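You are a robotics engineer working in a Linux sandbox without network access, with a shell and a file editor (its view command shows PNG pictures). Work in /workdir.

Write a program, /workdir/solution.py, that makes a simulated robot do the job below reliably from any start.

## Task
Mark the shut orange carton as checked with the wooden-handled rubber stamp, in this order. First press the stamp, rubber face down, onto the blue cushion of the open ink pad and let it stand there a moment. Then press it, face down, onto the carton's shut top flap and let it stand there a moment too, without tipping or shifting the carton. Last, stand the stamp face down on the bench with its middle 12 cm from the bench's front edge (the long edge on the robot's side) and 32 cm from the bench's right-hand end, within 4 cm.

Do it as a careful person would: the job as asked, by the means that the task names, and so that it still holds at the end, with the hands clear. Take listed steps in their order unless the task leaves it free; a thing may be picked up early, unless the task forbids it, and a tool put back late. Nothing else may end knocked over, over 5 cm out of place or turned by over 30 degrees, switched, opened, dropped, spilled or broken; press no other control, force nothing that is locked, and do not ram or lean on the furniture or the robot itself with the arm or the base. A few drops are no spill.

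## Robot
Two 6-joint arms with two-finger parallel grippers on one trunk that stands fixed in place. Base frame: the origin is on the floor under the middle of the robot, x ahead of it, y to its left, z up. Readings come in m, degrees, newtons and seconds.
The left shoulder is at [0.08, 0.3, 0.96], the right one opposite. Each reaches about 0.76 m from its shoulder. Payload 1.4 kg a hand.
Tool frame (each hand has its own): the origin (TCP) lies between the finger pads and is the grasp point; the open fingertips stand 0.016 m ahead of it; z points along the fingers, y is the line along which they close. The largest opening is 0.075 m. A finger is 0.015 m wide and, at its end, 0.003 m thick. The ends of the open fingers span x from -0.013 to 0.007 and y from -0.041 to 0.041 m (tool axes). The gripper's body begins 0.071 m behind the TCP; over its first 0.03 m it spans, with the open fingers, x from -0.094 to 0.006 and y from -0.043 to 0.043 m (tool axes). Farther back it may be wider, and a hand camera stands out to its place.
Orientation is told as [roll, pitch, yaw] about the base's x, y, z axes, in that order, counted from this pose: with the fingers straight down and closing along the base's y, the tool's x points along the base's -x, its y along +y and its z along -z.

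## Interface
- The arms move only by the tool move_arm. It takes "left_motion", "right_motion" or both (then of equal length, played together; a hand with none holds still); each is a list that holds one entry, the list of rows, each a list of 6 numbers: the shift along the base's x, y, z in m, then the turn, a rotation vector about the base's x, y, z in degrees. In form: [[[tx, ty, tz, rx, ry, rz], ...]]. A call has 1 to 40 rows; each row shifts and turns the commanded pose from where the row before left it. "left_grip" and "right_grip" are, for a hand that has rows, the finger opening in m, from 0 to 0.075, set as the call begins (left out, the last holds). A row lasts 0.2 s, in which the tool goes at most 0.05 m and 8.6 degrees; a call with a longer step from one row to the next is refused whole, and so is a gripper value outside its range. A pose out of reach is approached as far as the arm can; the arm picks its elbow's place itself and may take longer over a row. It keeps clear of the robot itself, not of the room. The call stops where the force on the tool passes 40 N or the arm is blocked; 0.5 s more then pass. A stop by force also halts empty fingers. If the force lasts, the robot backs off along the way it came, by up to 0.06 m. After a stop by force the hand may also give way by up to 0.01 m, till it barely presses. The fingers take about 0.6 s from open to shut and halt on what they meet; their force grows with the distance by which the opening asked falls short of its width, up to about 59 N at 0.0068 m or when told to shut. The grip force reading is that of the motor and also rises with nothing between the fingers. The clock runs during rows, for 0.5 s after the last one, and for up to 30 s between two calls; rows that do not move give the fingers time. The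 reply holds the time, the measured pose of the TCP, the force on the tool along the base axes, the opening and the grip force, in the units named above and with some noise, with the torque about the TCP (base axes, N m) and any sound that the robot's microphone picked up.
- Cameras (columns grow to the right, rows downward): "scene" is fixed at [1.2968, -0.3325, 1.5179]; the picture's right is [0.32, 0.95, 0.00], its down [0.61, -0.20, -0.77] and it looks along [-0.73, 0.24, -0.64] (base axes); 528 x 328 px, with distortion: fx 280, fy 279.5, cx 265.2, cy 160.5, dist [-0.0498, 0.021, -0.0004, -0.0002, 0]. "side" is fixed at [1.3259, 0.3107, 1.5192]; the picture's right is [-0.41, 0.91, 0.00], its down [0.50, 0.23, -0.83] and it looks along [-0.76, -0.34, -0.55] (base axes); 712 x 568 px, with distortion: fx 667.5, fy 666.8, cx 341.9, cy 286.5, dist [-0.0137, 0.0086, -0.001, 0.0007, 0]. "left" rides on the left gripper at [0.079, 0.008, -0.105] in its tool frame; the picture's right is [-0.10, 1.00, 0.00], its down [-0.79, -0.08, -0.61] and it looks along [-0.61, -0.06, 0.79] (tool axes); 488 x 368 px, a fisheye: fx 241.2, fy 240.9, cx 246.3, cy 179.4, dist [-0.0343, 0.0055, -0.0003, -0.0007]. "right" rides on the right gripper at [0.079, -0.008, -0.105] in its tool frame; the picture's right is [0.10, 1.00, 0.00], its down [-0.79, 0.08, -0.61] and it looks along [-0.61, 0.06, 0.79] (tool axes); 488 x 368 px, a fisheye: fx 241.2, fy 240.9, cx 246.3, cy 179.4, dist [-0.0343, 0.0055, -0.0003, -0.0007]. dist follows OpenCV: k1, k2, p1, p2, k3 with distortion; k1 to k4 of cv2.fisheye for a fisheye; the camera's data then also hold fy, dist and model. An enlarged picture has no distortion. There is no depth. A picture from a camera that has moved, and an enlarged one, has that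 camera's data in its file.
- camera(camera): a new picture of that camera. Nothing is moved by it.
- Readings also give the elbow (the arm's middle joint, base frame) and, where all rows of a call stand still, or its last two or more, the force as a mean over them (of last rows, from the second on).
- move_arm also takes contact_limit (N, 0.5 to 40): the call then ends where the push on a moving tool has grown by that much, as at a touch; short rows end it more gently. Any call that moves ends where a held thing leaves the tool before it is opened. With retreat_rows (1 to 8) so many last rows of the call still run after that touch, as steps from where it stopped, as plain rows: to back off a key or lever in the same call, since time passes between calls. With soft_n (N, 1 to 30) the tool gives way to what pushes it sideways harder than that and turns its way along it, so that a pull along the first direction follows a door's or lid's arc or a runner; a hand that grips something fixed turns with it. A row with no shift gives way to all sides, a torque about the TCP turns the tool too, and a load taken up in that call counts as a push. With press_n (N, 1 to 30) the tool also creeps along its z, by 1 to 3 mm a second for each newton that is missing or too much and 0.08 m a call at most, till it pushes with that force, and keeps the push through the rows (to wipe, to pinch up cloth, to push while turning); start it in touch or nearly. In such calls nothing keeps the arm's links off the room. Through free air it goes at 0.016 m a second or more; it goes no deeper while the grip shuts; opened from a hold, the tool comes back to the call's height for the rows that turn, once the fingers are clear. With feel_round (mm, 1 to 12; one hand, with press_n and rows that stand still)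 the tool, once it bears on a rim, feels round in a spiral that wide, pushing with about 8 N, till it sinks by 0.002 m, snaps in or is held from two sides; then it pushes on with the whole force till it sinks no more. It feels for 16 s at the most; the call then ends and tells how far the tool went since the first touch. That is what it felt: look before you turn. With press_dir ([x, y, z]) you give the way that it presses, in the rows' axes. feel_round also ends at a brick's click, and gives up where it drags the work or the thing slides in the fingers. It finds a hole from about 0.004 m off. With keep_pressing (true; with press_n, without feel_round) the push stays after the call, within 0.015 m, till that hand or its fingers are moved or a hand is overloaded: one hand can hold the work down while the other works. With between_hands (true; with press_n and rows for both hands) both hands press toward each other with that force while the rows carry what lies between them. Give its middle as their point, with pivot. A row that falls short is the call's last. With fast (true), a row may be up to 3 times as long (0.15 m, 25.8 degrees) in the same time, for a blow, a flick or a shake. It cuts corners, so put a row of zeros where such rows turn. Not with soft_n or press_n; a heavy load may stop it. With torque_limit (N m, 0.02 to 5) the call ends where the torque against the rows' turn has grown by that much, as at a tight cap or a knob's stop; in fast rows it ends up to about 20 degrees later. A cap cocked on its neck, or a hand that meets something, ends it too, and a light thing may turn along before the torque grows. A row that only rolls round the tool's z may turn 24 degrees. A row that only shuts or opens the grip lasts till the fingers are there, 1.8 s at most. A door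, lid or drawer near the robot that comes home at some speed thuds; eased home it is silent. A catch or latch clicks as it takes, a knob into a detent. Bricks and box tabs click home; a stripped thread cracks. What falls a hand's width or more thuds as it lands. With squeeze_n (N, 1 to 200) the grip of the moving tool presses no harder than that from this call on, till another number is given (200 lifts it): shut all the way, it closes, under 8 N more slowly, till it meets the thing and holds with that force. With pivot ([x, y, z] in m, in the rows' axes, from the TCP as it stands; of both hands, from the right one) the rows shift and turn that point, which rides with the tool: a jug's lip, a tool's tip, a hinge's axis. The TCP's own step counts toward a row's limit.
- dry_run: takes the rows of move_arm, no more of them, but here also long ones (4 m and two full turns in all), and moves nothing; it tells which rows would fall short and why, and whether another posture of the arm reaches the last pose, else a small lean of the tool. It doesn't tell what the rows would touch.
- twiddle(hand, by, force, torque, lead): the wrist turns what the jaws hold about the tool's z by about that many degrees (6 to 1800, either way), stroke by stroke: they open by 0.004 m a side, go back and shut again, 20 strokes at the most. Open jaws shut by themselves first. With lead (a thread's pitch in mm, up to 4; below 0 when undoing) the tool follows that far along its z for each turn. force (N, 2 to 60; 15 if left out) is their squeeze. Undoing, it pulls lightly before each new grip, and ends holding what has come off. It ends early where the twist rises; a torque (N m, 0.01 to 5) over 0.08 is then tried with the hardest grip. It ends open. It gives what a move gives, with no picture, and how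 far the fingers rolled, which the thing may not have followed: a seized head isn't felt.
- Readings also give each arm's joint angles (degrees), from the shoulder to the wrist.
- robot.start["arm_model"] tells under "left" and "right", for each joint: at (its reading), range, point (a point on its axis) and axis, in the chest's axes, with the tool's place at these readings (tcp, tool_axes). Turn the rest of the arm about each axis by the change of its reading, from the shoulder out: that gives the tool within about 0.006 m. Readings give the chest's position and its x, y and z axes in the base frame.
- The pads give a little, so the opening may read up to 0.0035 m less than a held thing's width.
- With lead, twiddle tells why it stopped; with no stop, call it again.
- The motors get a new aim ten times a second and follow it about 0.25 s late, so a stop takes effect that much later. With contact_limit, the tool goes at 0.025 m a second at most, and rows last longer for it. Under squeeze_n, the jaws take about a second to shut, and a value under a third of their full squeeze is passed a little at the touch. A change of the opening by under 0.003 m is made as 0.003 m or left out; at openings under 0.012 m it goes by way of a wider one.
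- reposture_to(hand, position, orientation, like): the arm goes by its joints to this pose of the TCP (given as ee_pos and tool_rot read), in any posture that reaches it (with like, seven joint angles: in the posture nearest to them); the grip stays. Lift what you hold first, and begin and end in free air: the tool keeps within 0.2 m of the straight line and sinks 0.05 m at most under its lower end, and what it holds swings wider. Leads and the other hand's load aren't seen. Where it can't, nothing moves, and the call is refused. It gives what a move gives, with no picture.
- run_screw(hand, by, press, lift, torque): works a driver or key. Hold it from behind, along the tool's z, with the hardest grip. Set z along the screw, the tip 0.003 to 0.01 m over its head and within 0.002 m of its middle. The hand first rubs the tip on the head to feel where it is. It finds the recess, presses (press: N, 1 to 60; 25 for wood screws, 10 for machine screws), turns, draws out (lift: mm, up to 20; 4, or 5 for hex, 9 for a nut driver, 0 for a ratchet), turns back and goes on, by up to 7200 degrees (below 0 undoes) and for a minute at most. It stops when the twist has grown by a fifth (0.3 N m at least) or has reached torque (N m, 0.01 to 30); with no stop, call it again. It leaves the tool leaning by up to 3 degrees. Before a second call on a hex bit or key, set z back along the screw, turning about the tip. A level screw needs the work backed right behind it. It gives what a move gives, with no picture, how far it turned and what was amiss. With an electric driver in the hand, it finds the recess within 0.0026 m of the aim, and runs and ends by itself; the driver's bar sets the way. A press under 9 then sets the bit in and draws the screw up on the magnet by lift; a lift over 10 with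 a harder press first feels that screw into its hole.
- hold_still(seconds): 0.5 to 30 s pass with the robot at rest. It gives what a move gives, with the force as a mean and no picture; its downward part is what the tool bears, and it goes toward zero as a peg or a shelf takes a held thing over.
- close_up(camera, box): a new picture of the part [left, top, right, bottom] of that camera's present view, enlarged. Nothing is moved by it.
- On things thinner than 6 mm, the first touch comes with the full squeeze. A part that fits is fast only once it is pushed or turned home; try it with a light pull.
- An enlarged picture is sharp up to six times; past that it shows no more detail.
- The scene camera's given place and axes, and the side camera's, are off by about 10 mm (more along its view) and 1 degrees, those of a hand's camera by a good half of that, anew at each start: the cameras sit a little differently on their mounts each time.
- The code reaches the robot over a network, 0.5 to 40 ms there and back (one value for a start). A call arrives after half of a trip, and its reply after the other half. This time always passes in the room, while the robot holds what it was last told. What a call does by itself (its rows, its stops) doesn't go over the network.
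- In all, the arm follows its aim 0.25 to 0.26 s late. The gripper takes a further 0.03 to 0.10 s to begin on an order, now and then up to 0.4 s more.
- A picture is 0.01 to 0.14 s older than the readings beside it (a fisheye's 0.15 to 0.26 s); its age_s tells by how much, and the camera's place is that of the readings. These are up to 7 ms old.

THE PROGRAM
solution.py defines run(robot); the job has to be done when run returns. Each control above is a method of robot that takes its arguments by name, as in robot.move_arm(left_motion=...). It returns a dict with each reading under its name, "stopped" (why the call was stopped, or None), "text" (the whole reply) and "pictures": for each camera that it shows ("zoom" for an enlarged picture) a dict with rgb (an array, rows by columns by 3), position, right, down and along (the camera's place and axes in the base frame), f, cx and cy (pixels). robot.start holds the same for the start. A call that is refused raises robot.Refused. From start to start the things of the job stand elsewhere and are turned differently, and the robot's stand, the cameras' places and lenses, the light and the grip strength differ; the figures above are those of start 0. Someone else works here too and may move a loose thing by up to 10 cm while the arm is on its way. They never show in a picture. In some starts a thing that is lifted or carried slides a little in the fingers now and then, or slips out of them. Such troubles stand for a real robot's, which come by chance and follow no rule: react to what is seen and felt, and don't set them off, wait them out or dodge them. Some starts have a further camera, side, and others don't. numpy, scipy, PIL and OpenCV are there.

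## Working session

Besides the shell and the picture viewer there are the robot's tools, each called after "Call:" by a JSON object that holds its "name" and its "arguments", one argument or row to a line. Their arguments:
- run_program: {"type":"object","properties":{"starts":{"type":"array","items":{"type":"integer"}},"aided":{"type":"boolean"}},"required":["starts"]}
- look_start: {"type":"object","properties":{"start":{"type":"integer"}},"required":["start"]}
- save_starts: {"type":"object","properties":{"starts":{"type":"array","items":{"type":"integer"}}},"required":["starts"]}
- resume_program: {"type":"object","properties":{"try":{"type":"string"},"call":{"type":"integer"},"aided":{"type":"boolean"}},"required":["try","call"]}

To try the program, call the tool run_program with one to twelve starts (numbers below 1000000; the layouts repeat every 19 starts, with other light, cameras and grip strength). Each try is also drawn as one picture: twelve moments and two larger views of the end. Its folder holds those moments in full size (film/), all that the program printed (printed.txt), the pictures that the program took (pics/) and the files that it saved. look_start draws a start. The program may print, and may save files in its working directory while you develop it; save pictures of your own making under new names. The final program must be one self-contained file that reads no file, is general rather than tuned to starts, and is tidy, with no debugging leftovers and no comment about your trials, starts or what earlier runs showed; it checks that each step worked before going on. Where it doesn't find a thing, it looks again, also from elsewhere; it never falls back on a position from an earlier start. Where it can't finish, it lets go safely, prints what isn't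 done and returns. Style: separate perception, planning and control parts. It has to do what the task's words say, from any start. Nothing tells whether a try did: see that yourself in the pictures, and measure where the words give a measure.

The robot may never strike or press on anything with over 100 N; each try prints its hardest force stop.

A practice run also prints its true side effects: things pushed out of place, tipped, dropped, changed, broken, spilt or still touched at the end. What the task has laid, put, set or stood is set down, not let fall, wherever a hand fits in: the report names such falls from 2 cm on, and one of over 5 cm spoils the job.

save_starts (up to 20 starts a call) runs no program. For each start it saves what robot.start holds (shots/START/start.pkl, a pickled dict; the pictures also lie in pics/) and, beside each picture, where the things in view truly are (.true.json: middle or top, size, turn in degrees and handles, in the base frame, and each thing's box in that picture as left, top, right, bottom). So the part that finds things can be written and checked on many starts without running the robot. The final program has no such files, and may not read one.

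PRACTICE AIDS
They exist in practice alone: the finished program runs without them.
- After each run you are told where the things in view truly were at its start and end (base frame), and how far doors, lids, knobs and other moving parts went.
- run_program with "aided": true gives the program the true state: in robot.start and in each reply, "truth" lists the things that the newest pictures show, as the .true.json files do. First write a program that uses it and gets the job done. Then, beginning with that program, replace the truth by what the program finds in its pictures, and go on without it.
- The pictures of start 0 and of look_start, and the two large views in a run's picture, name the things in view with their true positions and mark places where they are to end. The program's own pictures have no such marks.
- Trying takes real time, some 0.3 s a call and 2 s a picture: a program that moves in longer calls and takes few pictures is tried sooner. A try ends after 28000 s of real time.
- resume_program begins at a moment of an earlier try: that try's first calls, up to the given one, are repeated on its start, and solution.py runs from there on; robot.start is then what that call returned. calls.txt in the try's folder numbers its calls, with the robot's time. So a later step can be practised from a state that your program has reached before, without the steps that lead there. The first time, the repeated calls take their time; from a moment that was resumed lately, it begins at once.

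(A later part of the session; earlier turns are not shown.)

Call:
{"name": "run_program", "arguments": {
  "starts": [140,141,142,143,144,145,146,147,148,149]
}}

```text
start 140: the program ran to its end; ended at 195 s after 116 calls; force stops 0; side effects: none; picture: runs/028_start140/film.png
truly, at the start (base frame, m): rubber stamp middle [0.485, 0.216, 0.799], turned -101.0 degrees; ink pad top [0.625, 0.012, 0.774], turned 172.0 degrees; carton flap middle [0.497, -0.16, 0.95], turned to -0.0 degrees (shut 0.0, open 150.0); packing bench top [0.66, 0.0, 0.76], turned -90.0 degrees; fan carton middle [0.5, -0.16, 0.855], turned -90.0 degrees; trim strip middle [0.665, 0.24, 0.801], turned 0.0 degrees; trim strip middle [0.665, 0.415, 0.801], turned 0.0 degrees; finished hand fan middle [0.676, 0.24, 0.783], turned 0.0 degrees; finished hand fan middle [0.676, 0.415, 0.783], turned 0.0 degrees; batch card middle [0.67, -0.17, 0.76], turned -90.0 degrees; fan head middle [0.764, 0.24, 0.788], turned to 0.0 degrees (shut 0.0, open 80.0); fan impeller middle [0.765, 0.233, 0.788], turned to 0.0 degrees (shut 0.0, open 360.0); ink pad middle [0.62, -0.024, 0.768], turned 172.0 degrees; fan impeller middle [0.765, 0.408, 0.788], turned to 0.0 degrees (shut 0.0, open 360.0); fan head middle [0.764, 0.415, 0.788], turned to 0.0 degrees (shut 0.0, open 80.0); battery cell middle [0.805, 0.345, 0.792], turned -90.0 degrees
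truly, at the end (base frame, m): rubber stamp middle [0.426, 0.007, 0.799], turned -175.0 degrees; ink pad top [0.625, 0.012, 0.774], turned 172.0 degrees; carton flap middle [0.497, -0.16, 0.95], turned to -0.0 degrees (shut 0.0, open 150.0); packing bench top [0.66, 0.0, 0.76], turned -90.0 degrees; fan carton middle [0.499, -0.16, 0.855], turned -89.0 degrees
truly, parts that move: carton flap turns from 0 (shut) to 150 (open) degrees: -0 at the start, -0 to -0 on the way, -0 at the end; fan head turns from 0 (shut) to 80 (open) degrees: 0 at the start, 0 to 0 on the way, 0 at the end; fan impeller turns from 0 (shut) to 360 (open) degrees: 0 at the start, 0 to 0 on the way, 0 at the end; fan impeller turns from 0 (shut) to 360 (open) degrees: 0 at the start, 0 to 0 on the way, 0 at the end; fan head turns from 0 (shut) to 80 (open) degrees: 0 at the start, 0 to 0 on the way, 0 at the end; fan head turns from 0 (shut) to 80 (open) degrees: 0 at the start, 0 to 0 on the way, 0 at the end; fan impeller turns from 0 (shut) to 360 (open) degrees: 0 at the start, 0 to 0 on the way, 0 at the end; top pedestal drawer slides from 0 (shut) to 455 (open) mm: 0 at the start, 0 to 0 on the way, 0 at the end
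The carton is stamped, and the stamp stands at its place.

start 141: the program ran to its end; ended at 186 s after 111 calls; force stops 0; side effects: none; picture: runs/028_start141/film.png
truly, at the start (base frame, m): rubber stamp middle [0.42, 0.024, 0.799], turned 30.0 degrees; ink pad top [0.576, 0.123, 0.774], turned 178.0 degrees; carton flap middle [0.447, -0.21, 0.95], turned to -0.0 degrees (shut 0.0, open 150.0); packing bench top [0.61, -0.05, 0.76], turned -90.0 degrees; fan carton middle [0.45, -0.21, 0.855], turned -90.0 degrees; trim strip middle [0.615, 0.365, 0.801], turned 0.0 degrees; trim strip middle [0.615, 0.19, 0.801], turned 0.0 degrees; finished hand fan middle [0.626, 0.365, 0.783], turned 0.0 degrees; finished hand fan middle [0.626, 0.19, 0.783], turned 0.0 degrees; ink pad middle [0.575, 0.087, 0.768], turned 178.0 degrees; fan impeller middle [0.715, 0.358, 0.788], turned to 0.0 degrees (shut 0.0, open 360.0); fan head middle [0.714, 0.365, 0.788], turned to 0.0 degrees (shut 0.0, open 80.0); batch card middle [0.62, -0.22, 0.76], turned -90.0 degrees; fan head middle [0.714, 0.19, 0.788], turned to 0.0 degrees (shut 0.0, open 80.0); fan impeller middle [0.715, 0.183, 0.788], turned to 0.0 degrees (shut 0.0, open 360.0); battery cell middle [0.755, 0.295, 0.792], turned -90.0 degrees
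truly, at the end (base frame, m): rubber stamp middle [0.38, -0.056, 0.799], turned -24.0 degrees; ink pad top [0.576, 0.123, 0.774], turned 178.0 degrees; carton flap middle [0.447, -0.21, 0.95], turned to -0.0 degrees (shut 0.0, open 150.0); packing bench top [0.61, -0.05, 0.76], turned -90.0 degrees; fan carton middle [0.45, -0.21, 0.855], turned -90.0 degrees; trim strip middle [0.615, 0.365, 0.801], turned 0.0 degrees
truly, parts that move: carton flap turns from 0 (shut) to 150 (open) degrees: -0 at the start, -0 to -0 on the way, -0 at the end; fan impeller turns from 0 (shut) to 360 (open) degrees: 0 at the start, 0 to 0 on the way, 0 at the end; fan head turns from 0 (shut) to 80 (open) degrees: 0 at the start, 0 to 0 on the way, 0 at the end; fan head turns from 0 (shut) to 80 (open) degrees: 0 at the start, 0 to 0 on the way, 0 at the end; fan impeller turns from 0 (shut) to 360 (open) degrees: 0 at the start, 0 to 0 on the way, 0 at the end; fan head turns from 0 (shut) to 80 (open) degrees: 0 at the start, 0 to 0 on the way, 0 at the end; fan impeller turns from 0 (shut) to 360 (open) degrees: 0 at the start, 0 to 0 on the way, 0 at the end
The carton is stamped, and the stamp stands at its place.

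start 142: the program ran to its end; ended at 213 s after 128 calls; force stops 0; side effects: none; picture: runs/028_start142/film.png
truly, at the start (base frame, m): rubber stamp middle [0.466, 0.218, 0.799], turned 43.0 degrees; ink pad top [0.642, 0.034, 0.774], turned -121.0 degrees; carton flap middle [0.547, -0.16, 0.95], turned to -0.0 degrees (shut 0.0, open 150.0); packing bench top [0.71, 0.0, 0.76], turned -90.0 degrees; fan carton middle [0.55, -0.16, 0.855], turned -90.0 degrees; trim strip middle [0.715, 0.24, 0.801], turned 0.0 degrees; trim strip middle [0.715, 0.415, 0.801], turned 0.0 degrees; finished hand fan middle [0.726, 0.24, 0.783], turned 0.0 degrees; finished hand fan middle [0.726, 0.415, 0.783], turned 0.0 degrees; batch card middle [0.72, -0.17, 0.76], turned -90.0 degrees; ink pad middle [0.673, 0.015, 0.768], turned -121.0 degrees; fan head middle [0.814, 0.24, 0.788], turned to 0.0 degrees (shut 0.0, open 80.0); fan impeller middle [0.815, 0.408, 0.788], turned to 0.0 degrees (shut 0.0, open 360.0); fan head middle [0.814, 0.415, 0.788], turned to 0.0 degrees (shut 0.0, open 80.0)
truly, at the end (base frame, m): rubber stamp middle [0.479, 0.001, 0.799], turned 11.0 degrees; ink pad top [0.642, 0.034, 0.774], turned -121.0 degrees; carton flap middle [0.548, -0.16, 0.95], turned to -0.0 degrees (shut 0.0, open 150.0); packing bench top [0.71, 0.0, 0.76], turned -90.0 degrees
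truly, parts that move: carton flap turns from 0 (shut) to 150 (open) degrees: -0 at the start, -0 to -0 on the way, -0 at the end; fan head turns from 0 (shut) to 80 (open) degrees: 0 at the start, 0 to 0 on the way, 0 at the end; fan impeller turns from 0 (shut) to 360 (open) degrees: 0 at the start, 0 to 0 on the way, 0 at the end; fan head turns from 0 (shut) to 80 (open) degrees: 0 at the start, 0 to 0 on the way, 0 at the end; fan head turns from 0 (shut) to 80 (open) degrees: 0 at the start, 0 to 0 on the way, 0 at the end; fan impeller turns from 0 (shut) to 360 (open) degrees: 0 at the start, 0 to 0 on the way, 0 at the end; fan impeller turns from 0 (shut) to 360 (open) degrees: 0 at the start, 0 to 0 on the way, 0 at the end; top pedestal drawer slides from 0 (shut) to 455 (open) mm: 0 at the start, 0 to 0 on the way, 0 at the end
The carton is stamped, and the stamp stands at its place.

start 143: the program ran to its end; ended at 180 s after 103 calls; force stops 0; side effects: none; picture: runs/028_start143/film.png
truly, at the start (base frame, m): rubber stamp middle [0.487, 0.192, 0.799], turned 16.0 degrees; ink pad top [0.546, -0.019, 0.774], turned -68.0 degrees; carton flap middle [0.447, -0.16, 0.95], turned to -0.0 degrees (shut 0.0, open 150.0); packing bench top [0.61, 0.0, 0.76], turned -90.0 degrees; fan carton middle [0.45, -0.16, 0.855], turned -90.0 degrees; trim strip middle [0.615, 0.24, 0.801], turned 0.0 degrees; trim strip middle [0.615, 0.415, 0.801], turned 0.0 degrees; finished hand fan middle [0.626, 0.24, 0.783], turned 0.0 degrees; finished hand fan middle [0.626, 0.415, 0.783], turned 0.0 degrees; batch card middle [0.62, -0.17, 0.76], turned -90.0 degrees; fan head middle [0.714, 0.24, 0.788], turned to 0.0 degrees (shut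 0.0, open 80.0); fan impeller middle [0.715, 0.408, 0.788], turned to 0.0 degrees (shut 0.0, open 360.0); fan head middle [0.714, 0.415, 0.788], turned to 0.0 degrees (shut 0.0, open 80.0); ink pad middle [0.58, -0.006, 0.768], turned -68.0 degrees; battery cell middle [0.755, 0.345, 0.792], turned -90.0 degrees; battery cell middle [0.782, 0.338, 0.792], turned -90.0 degrees
truly, at the end (base frame, m): rubber stamp middle [0.383, 0.012, 0.799], turned -35.0 degrees; ink pad top [0.546, -0.019, 0.774], turned -68.0 degrees; carton flap middle [0.447, -0.16, 0.95], turned to -0.0 degrees (shut 0.0, open 150.0); packing bench top [0.61, 0.0, 0.76], turned -90.0 degrees; fan carton middle [0.45, -0.16, 0.855], turned -90.0 degrees; trim strip middle [0.615, 0.415, 0.801], turned 0.0 degrees
truly, parts that move: carton flap turns from 0 (shut) to 150 (open) degrees: -0 at the start, -0 to -0 on the way, -0 at the end; fan head turns from 0 (shut) to 80 (open) degrees: 0 at the start, 0 to 0 on the way, 0 at the end; fan impeller turns from 0 (shut) to 360 (open) degrees: 0 at the start, 0 to 0 on the way, 0 at the end; fan head turns from 0 (shut) to 80 (open) degrees: 0 at the start, 0 to 0 on the way, 0 at the end; fan head turns from 0 (shut) to 80 (open) degrees: 0 at the start, 0 to 0 on the way, 0 at the end
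The carton is stamped, and the stamp stands at its place.

start 144: the program ran to its end; ended at 197 s after 118 calls; force stops 0; side effects: none; picture: runs/028_start144/film.png
truly, at the start (base frame, m): rubber stamp middle [0.523, -0.013, 0.799], turned -71.0 degrees; ink pad top [0.71, -0.063, 0.774], turned -26.0 degrees; carton flap middle [0.547, -0.21, 0.95], turned to -0.0 degrees (shut 0.0, open 150.0); packing bench top [0.71, -0.05, 0.76], turned -90.0 degrees; fan carton middle [0.55, -0.21, 0.855], turned -90.0 degrees; trim strip middle [0.715, 0.365, 0.801], turned 0.0 degrees; trim strip middle [0.715, 0.19, 0.801], turned 0.0 degrees; finished hand fan middle [0.726, 0.365, 0.783], turned 0.0 degrees; batch card middle [0.72, -0.22, 0.76], turned -90.0 degrees; finished hand fan middle [0.726, 0.19, 0.783], turned 0.0 degrees; ink pad middle [0.726, -0.03, 0.768], turned -26.0 degrees; fan impeller middle [0.815, 0.358, 0.788], turned to 0.0 degrees (shut 0.0, open 360.0); fan head middle [0.814, 0.365, 0.788], turned to 0.0 degrees (shut 0.0, open 80.0); fan head middle [0.814, 0.19, 0.788], turned to 0.0 degrees (shut 0.0, open 80.0)
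truly, at the end (base frame, m): rubber stamp middle [0.481, -0.055, 0.799], turned -50.0 degrees; ink pad top [0.71, -0.063, 0.774], turned -26.0 degrees; carton flap middle [0.547, -0.21, 0.95], turned to -0.0 degrees (shut 0.0, open 150.0); packing bench top [0.71, -0.05, 0.76], turned -90.0 degrees; fan carton middle [0.55, -0.21, 0.855], turned -90.0 degrees
truly, parts that move: carton flap turns from 0 (shut) to 150 (open) degrees: -0 at the start, -0 to -0 on the way, -0 at the end; fan impeller turns from 0 (shut) to 360 (open) degrees: 0 at the start, 0 to 0 on the way, 0 at the end; fan head turns from 0 (shut) to 80 (open) degrees: 0 at the start, 0 to 0 on the way, 0 at the end; fan head turns from 0 (shut) to 80 (open) degrees: 0 at the start, 0 to 0 on the way, 0 at the end; fan head turns from 0 (shut) to 80 (open) degrees: 0 at the start, 0 to 0 on the way, 0 at the end; top pedestal drawer slides from 0 (shut) to 455 (open) mm: 0 at the start, 0 to 0 on the way, 0 at the end
The carton is stamped, and the stamp stands at its place.

start 145: the program ran to its end; ended at 191 s after 115 calls; force stops 0; side effects: none; picture: runs/028_start145/film.png
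truly, at the start (base frame, m): rubber stamp middle [0.515, 0.198, 0.799], turned -45.0 degrees; ink pad top [0.638, -0.035, 0.774], turned -86.0 degrees; carton flap middle [0.547, -0.16, 0.95], turned to -0.0 degrees (shut 0.0, open 150.0); packing bench top [0.71, 0.0, 0.76], turned -90.0 degrees; fan carton middle [0.55, -0.16, 0.855], turned -90.0 degrees; trim strip middle [0.715, 0.24, 0.801], turned 0.0 degrees; trim strip middle [0.715, 0.415, 0.801], turned 0.0 degrees; finished hand fan middle [0.726, 0.24, 0.783], turned 0.0 degrees; finished hand fan middle [0.726, 0.415, 0.783], turned 0.0 degrees; batch card middle [0.72, -0.17, 0.76], turned -90.0 degrees; ink pad middle [0.674, -0.033, 0.768], turned -86.0 degrees; fan head middle [0.814, 0.24, 0.788], turned to 0.0 degrees (shut 0.0, open 80.0); fan impeller middle [0.815, 0.233, 0.788], turned to 0.0 degrees (shut 0.0, open 360.0); fan impeller middle [0.815, 0.408, 0.788], turned to 0.0 degrees (shut 0.0, open 360.0); fan head middle [0.814, 0.415, 0.788], turned to 0.0 degrees (shut 0.0, open 80.0)
truly, at the end (base frame, m): rubber stamp middle [0.482, -0.003, 0.799], turned -77.0 degrees; ink pad top [0.638, -0.035, 0.774], turned -86.0 degrees; carton flap middle [0.547, -0.16, 0.95], turned to -0.0 degrees (shut 0.0, open 150.0); packing bench top [0.71, 0.0, 0.76], turned -90.0 degrees
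truly, parts that move: carton flap turns from 0 (shut) to 150 (open) degrees: -0 at the start, -0 to -0 on the way, -0 at the end; fan head turns from 0 (shut) to 80 (open) degrees: 0 at the start, 0 to 0 on the way, 0 at the end; fan impeller turns from 0 (shut) to 360 (open) degrees: 0 at the start, 0 to 0 on the way, 0 at the end; fan impeller turns from 0 (shut) to 360 (open) degrees: 0 at the start, 0 to 0 on the way, 0 at the end; fan head turns from 0 (shut) to 80 (open) degrees: 0 at the start, 0 to 0 on the way, 0 at the end; top pedestal drawer slides from 0 (shut) to 455 (open) mm: 0 at the start, 0 to 0 on the way, 0 at the end; fan impeller turns from 0 (shut) to 360 (open) degrees: 0 at the start, 0 to 0 on the way, 0 at the end; fan head turns from 0 (shut) to 80 (open) degrees: 0 at the start, 0 to 0 on the way, 0 at the end
The carton is stamped, and the stamp stands at its place.

start 146: the program ran to its end; ended at 188 s after 109 calls; force stops 0; side effects: none; picture: runs/028_start146/film.png
truly, at the start (base frame, m): rubber stamp middle [0.516, 0.205, 0.799], turned -13.0 degrees; ink pad top [0.67, 0.066, 0.774], turned 8.0 degrees; carton flap middle [0.497, -0.16, 0.95], turned to -0.0 degrees (shut 0.0, open 150.0); packing bench top [0.66, 0.0, 0.76], turned -90.0 degrees; fan carton middle [0.5, -0.16, 0.855], turned -90.0 degrees; trim strip middle [0.665, 0.24, 0.801], turned 0.0 degrees; trim strip middle [0.665, 0.415, 0.801], turned 0.0 degrees; finished hand fan middle [0.676, 0.24, 0.783], turned 0.0 degrees; finished hand fan middle [0.676, 0.415, 0.783], turned 0.0 degrees; batch card middle [0.67, -0.17, 0.76], turned -90.0 degrees; ink pad middle [0.665, 0.102, 0.768], turned 8.0 degrees; fan head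 middle [0.764, 0.24, 0.788], turned to 0.0 degrees (shut 0.0, open 80.0); fan impeller middle [0.765, 0.233, 0.788], turned to 0.0 degrees (shut 0.0, open 360.0); fan impeller middle [0.765, 0.408, 0.788], turned to 0.0 degrees (shut 0.0, open 360.0); fan head middle [0.764, 0.415, 0.788], turned to 0.0 degrees (shut 0.0, open 80.0); battery cell middle [0.805, 0.345, 0.792], turned -90.0 degrees
truly, at the end (base frame, m): rubber stamp middle [0.435, 0.013, 0.799], turned -26.0 degrees; ink pad top [0.67, 0.066, 0.774], turned 8.0 degrees; carton flap middle [0.498, -0.16, 0.95], turned to -0.0 degrees (shut 0.0, open 150.0); packing bench top [0.66, 0.0, 0.76], turned -90.0 degrees; fan carton middle [0.5, -0.16, 0.855], turned -90.0 degrees
truly, parts that move: carton flap turns from 0 (shut) to 150 (open) degrees: -0 at the start, -0 to -0 on the way, -0 at the end; fan head turns from 0 (shut) to 80 (open) degrees: 0 at the start, 0 to 0 on the way, 0 at the end; fan impeller turns from 0 (shut) to 360 (open) degrees: 0 at the start, 0 to 0 on the way, 0 at the end; fan impeller turns from 0 (shut) to 360 (open) degrees: 0 at the start, 0 to 0 on the way, 0 at the end; fan head turns from 0 (shut) to 80 (open) degrees: 0 at the start, 0 to 0 on the way, 0 at the end; fan impeller turns from 0 (shut) to 360 (open) degrees: 0 at the start, 0 to 0 on the way, 0 at the end; fan head turns from 0 (shut) to 80 (open) degrees: 0 at the start, 0 to 0 on the way, 0 at the end; top pedestal drawer slides from 0 (shut) to 455 (open) mm: 0 at the start, 0 to 0 on the way, 0 at the end
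The carton is stamped, and the stamp stands at its place.

start 147: the program ran to its end; ended at 199 s after 119 calls; force stops 0; side effects: none; picture: runs/028_start147/film.png
truly, at the start (base frame, m): rubber stamp middle [0.465, 0.075, 0.799], turned -113.0 degrees; ink pad top [0.665, 0.006, 0.774], turned -57.0 degrees; carton flap middle [0.497, -0.16, 0.95], turned to -0.0 degrees (shut 0.0, open 150.0); packing bench top [0.66, 0.0, 0.76], turned -90.0 degrees; fan carton middle [0.5, -0.16, 0.855], turned -90.0 degrees; trim strip middle [0.665, 0.24, 0.801], turned 0.0 degrees; trim strip middle [0.665, 0.415, 0.801], turned 0.0 degrees; finished hand fan middle [0.676, 0.24, 0.783], turned 0.0 degrees; fan button middle [0.692, 0.252, 0.784], slid to -0.0 (shut 0.0, open 0.001); finished hand fan middle [0.676, 0.415, 0.783], turned 0.0 degrees; batch card middle [0.67, -0.17, 0.76], turned -90.0 degrees; fan head middle [0.764, 0.24, 0.788], turned to 0.0 degrees (shut 0.0, open 80.0); fan impeller middle [0.765, 0.408, 0.788], turned to 0.0 degrees (shut 0.0, open 360.0); fan head middle [0.764, 0.415, 0.788], turned to 0.0 degrees (shut 0.0, open 80.0); ink pad middle [0.695, 0.026, 0.768], turned -57.0 degrees; battery cell middle [0.805, 0.345, 0.792], turned -90.0 degrees
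truly, at the end (base frame, m): rubber stamp middle [0.43, 0.012, 0.799], turned -96.0 degrees; ink pad top [0.665, 0.006, 0.774], turned -57.0 degrees; carton flap middle [0.498, -0.161, 0.95], turned to -0.0 degrees (shut 0.0, open 150.0); packing bench top [0.66, 0.0, 0.76], turned -90.0 degrees; fan carton middle [0.501, -0.161, 0.855], turned -90.0 degrees
truly, parts that move: carton flap turns from 0 (shut) to 150 (open) degrees: -0 at the start, -0 to -0 on the way, -0 at the end; fan button slides from 0 (shut) to 1 (open) mm: -0 at the start, -0 to -0 on the way, -0 at the end; fan head turns from 0 (shut) to 80 (open) degrees: 0 at the start, 0 to 0 on the way, 0 at the end; fan impeller turns from 0 (shut) to 360 (open) degrees: 0 at the start, 0 to 0 on the way, 0 at the end; fan head turns from 0 (shut) to 80 (open) degrees: 0 at the start, 0 to 0 on the way, 0 at the end; fan head turns from 0 (shut) to 80 (open) degrees: 0 at the start, 0 to 0 on the way, 0 at the end; top pedestal drawer slides from 0 (shut) to 455 (open) mm: 0 at the start, 0 to 0 on the way, 0 at the end
The carton is stamped, and the stamp stands at its place.

start 148: the program ran to its end; ended at 197 s after 123 calls; force stops 0; side effects: none; picture: runs/028_start148/film.png
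truly, at the start (base frame, m): rubber stamp middle [0.495, 0.258, 0.799], turned -128.0 degrees; ink pad top [0.542, 0.018, 0.774], turned -157.0 degrees; carton flap middle [0.497, -0.16, 0.95], turned to -0.0 degrees (shut 0.0, open 150.0); packing bench top [0.66, 0.0, 0.76], turned -90.0 degrees; fan carton middle [0.5, -0.16, 0.855], turned -90.0 degrees; trim strip middle [0.665, 0.24, 0.801], turned 0.0 degrees; trim strip middle [0.665, 0.415, 0.801], turned 0.0 degrees; finished hand fan middle [0.676, 0.24, 0.783], turned 0.0 degrees; finished hand fan middle [0.676, 0.415, 0.783], turned 0.0 degrees; batch card middle [0.67, -0.17, 0.76], turned -90.0 degrees; ink pad middle [0.556, -0.015, 0.768], turned -157.0 degrees; fan head middle [0.764, 0.24, 0.788], turned to 0.0 degrees (shut 0.0, open 80.0); fan impeller middle [0.765, 0.408, 0.788], turned to 0.0 degrees (shut 0.0, open 360.0); fan head middle [0.764, 0.415, 0.788], turned to 0.0 degrees (shut 0.0, open 80.0); battery cell middle [0.805, 0.345, 0.792], turned -90.0 degrees; battery cell middle [0.832, 0.338, 0.792], turned -90.0 degrees
truly, at the end (base frame, m): rubber stamp middle [0.431, 0.008, 0.799], turned -168.0 degrees; ink pad top [0.542, 0.018, 0.774], turned -157.0 degrees; carton flap middle [0.497, -0.16, 0.95], turned to -0.0 degrees (shut 0.0, open 150.0); packing bench top [0.66, 0.0, 0.76], turned -90.0 degrees; fan carton middle [0.5, -0.16, 0.855], turned -89.0 degrees
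truly, parts that move: carton flap turns from 0 (shut) to 150 (open) degrees: -0 at the start, -0 to -0 on the way, -0 at the end; fan head turns from 0 (shut) to 80 (open) degrees: 0 at the start, 0 to 0 on the way, 0 at the end; fan impeller turns from 0 (shut) to 360 (open) degrees: 0 at the start, 0 to 0 on the way, 0 at the end; fan head turns from 0 (shut) to 80 (open) degrees: 0 at the start, 0 to 0 on the way, 0 at the end; fan head turns from 0 (shut) to 80 (open) degrees: 0 at the start, 0 to 0 on the way, 0 at the end; top pedestal drawer slides from 0 (shut) to 455 (open) mm: 0 at the start, 0 to 0 on the way, 0 at the end
The carton is stamped, and the stamp stands at its place.

start 149: the program ran to its end; ended at 201 s after 116 calls; force stops 0; side effects: none; picture: runs/028_start149/film.png
truly, at the start (base frame, m): rubber stamp middle [0.513, 0.177, 0.799], turned -32.0 degrees; ink pad top [0.516, 0.088, 0.774], turned -172.0 degrees; carton flap middle [0.447, -0.16, 0.95], turned to -0.0 degrees (shut 0.0, open 150.0); packing bench top [0.61, 0.0, 0.76], turned -90.0 degrees; fan carton middle [0.45, -0.16, 0.855], turned -90.0 degrees; trim strip middle [0.615, 0.24, 0.801], turned 0.0 degrees; finished hand fan middle [0.626, 0.24, 0.783], turned 0.0 degrees; trim strip middle [0.615, 0.415, 0.801], turned 0.0 degrees; finished hand fan middle [0.626, 0.415, 0.783], turned 0.0 degrees; batch card middle [0.62, -0.17, 0.76], turned -90.0 degrees; ink pad middle [0.521, 0.052, 0.768], turned -172.0 degrees; fan head middle [0.714, 0.24, 0.788], turned to 0.0 degrees (shut 0.0, open 80.0); fan head middle [0.714, 0.415, 0.788], turned to 0.0 degrees (shut 0.0, open 80.0); battery cell middle [0.755, 0.345, 0.792],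 turned -90.0 degrees; battery cell middle [0.782, 0.338, 0.792], turned -90.0 degrees; handle shell middle [0.765, 0.425, 0.766], turned -86.0 degrees
truly, at the end (base frame, m): rubber stamp middle [0.376, 0.011, 0.799], turned -31.0 degrees; ink pad top [0.516, 0.088, 0.774], turned -172.0 degrees; carton flap middle [0.448, -0.16, 0.95], turned to -0.0 degrees (shut 0.0, open 150.0); packing bench top [0.61, 0.0, 0.76], turned -90.0 degrees; fan carton middle [0.451, -0.16, 0.855], turned -90.0 degrees; trim strip middle [0.615, 0.415, 0.801], turned 0.0 degrees
truly, parts that move: carton flap turns from 0 (shut) to 150 (open) degrees: -0 at the start, -0 to -0 on the way, -0 at the end; fan head turns from 0 (shut) to 80 (open) degrees: 0 at the start, 0 to 0 on the way, 0 at the end; fan head turns from 0 (shut) to 80 (open) degrees: 0 at the start, 0 to 0 on the way, 0 at the end; fan head turns from 0 (shut) to 80 (open) degrees: 0 at the start, 0 to 0 on the way, 0 at the end; fan button slides from 0 (shut) to 1 (open) mm: -0 at the start, -0 to -0 on the way, -0 at the end; fan impeller turns from 0 (shut) to 360 (open) degrees: 0 at the start, 0 to 0 on the way, 0 at the end
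The carton is stamped, and the stamp stands at its place.
```

```bash
cd /workdir; cp solution.py good_v3.py; for d in runs/028_*; do echo $d $(cat $d/printed.txt | tr '\n' '|'); done; ls runs/028_start141
```

```text
runs/028_start140 The carton is stamped, and the stamp stands at its place.|
runs/028_start141 The carton is stamped, and the stamp stands at its place.|
runs/028_start142 The carton is stamped, and the stamp stands at its place.|
runs/028_start143 The carton is stamped, and the stamp stands at its place.|
runs/028_start144 The carton is stamped, and the stamp stands at its place.|
runs/028_start145 The carton is stamped, and the stamp stands at its place.|
runs/028_start146 The carton is stamped, and the stamp stands at its place.|
runs/028_start147 The carton is stamped, and the stamp stands at its place.|
runs/028_start148 The carton is stamped, and the stamp stands at its place.|
runs/028_start149 The carton is stamped, and the stamp stands at its place.|
calls.txt
film
film.png
pics
printed.txt
solution.py
```

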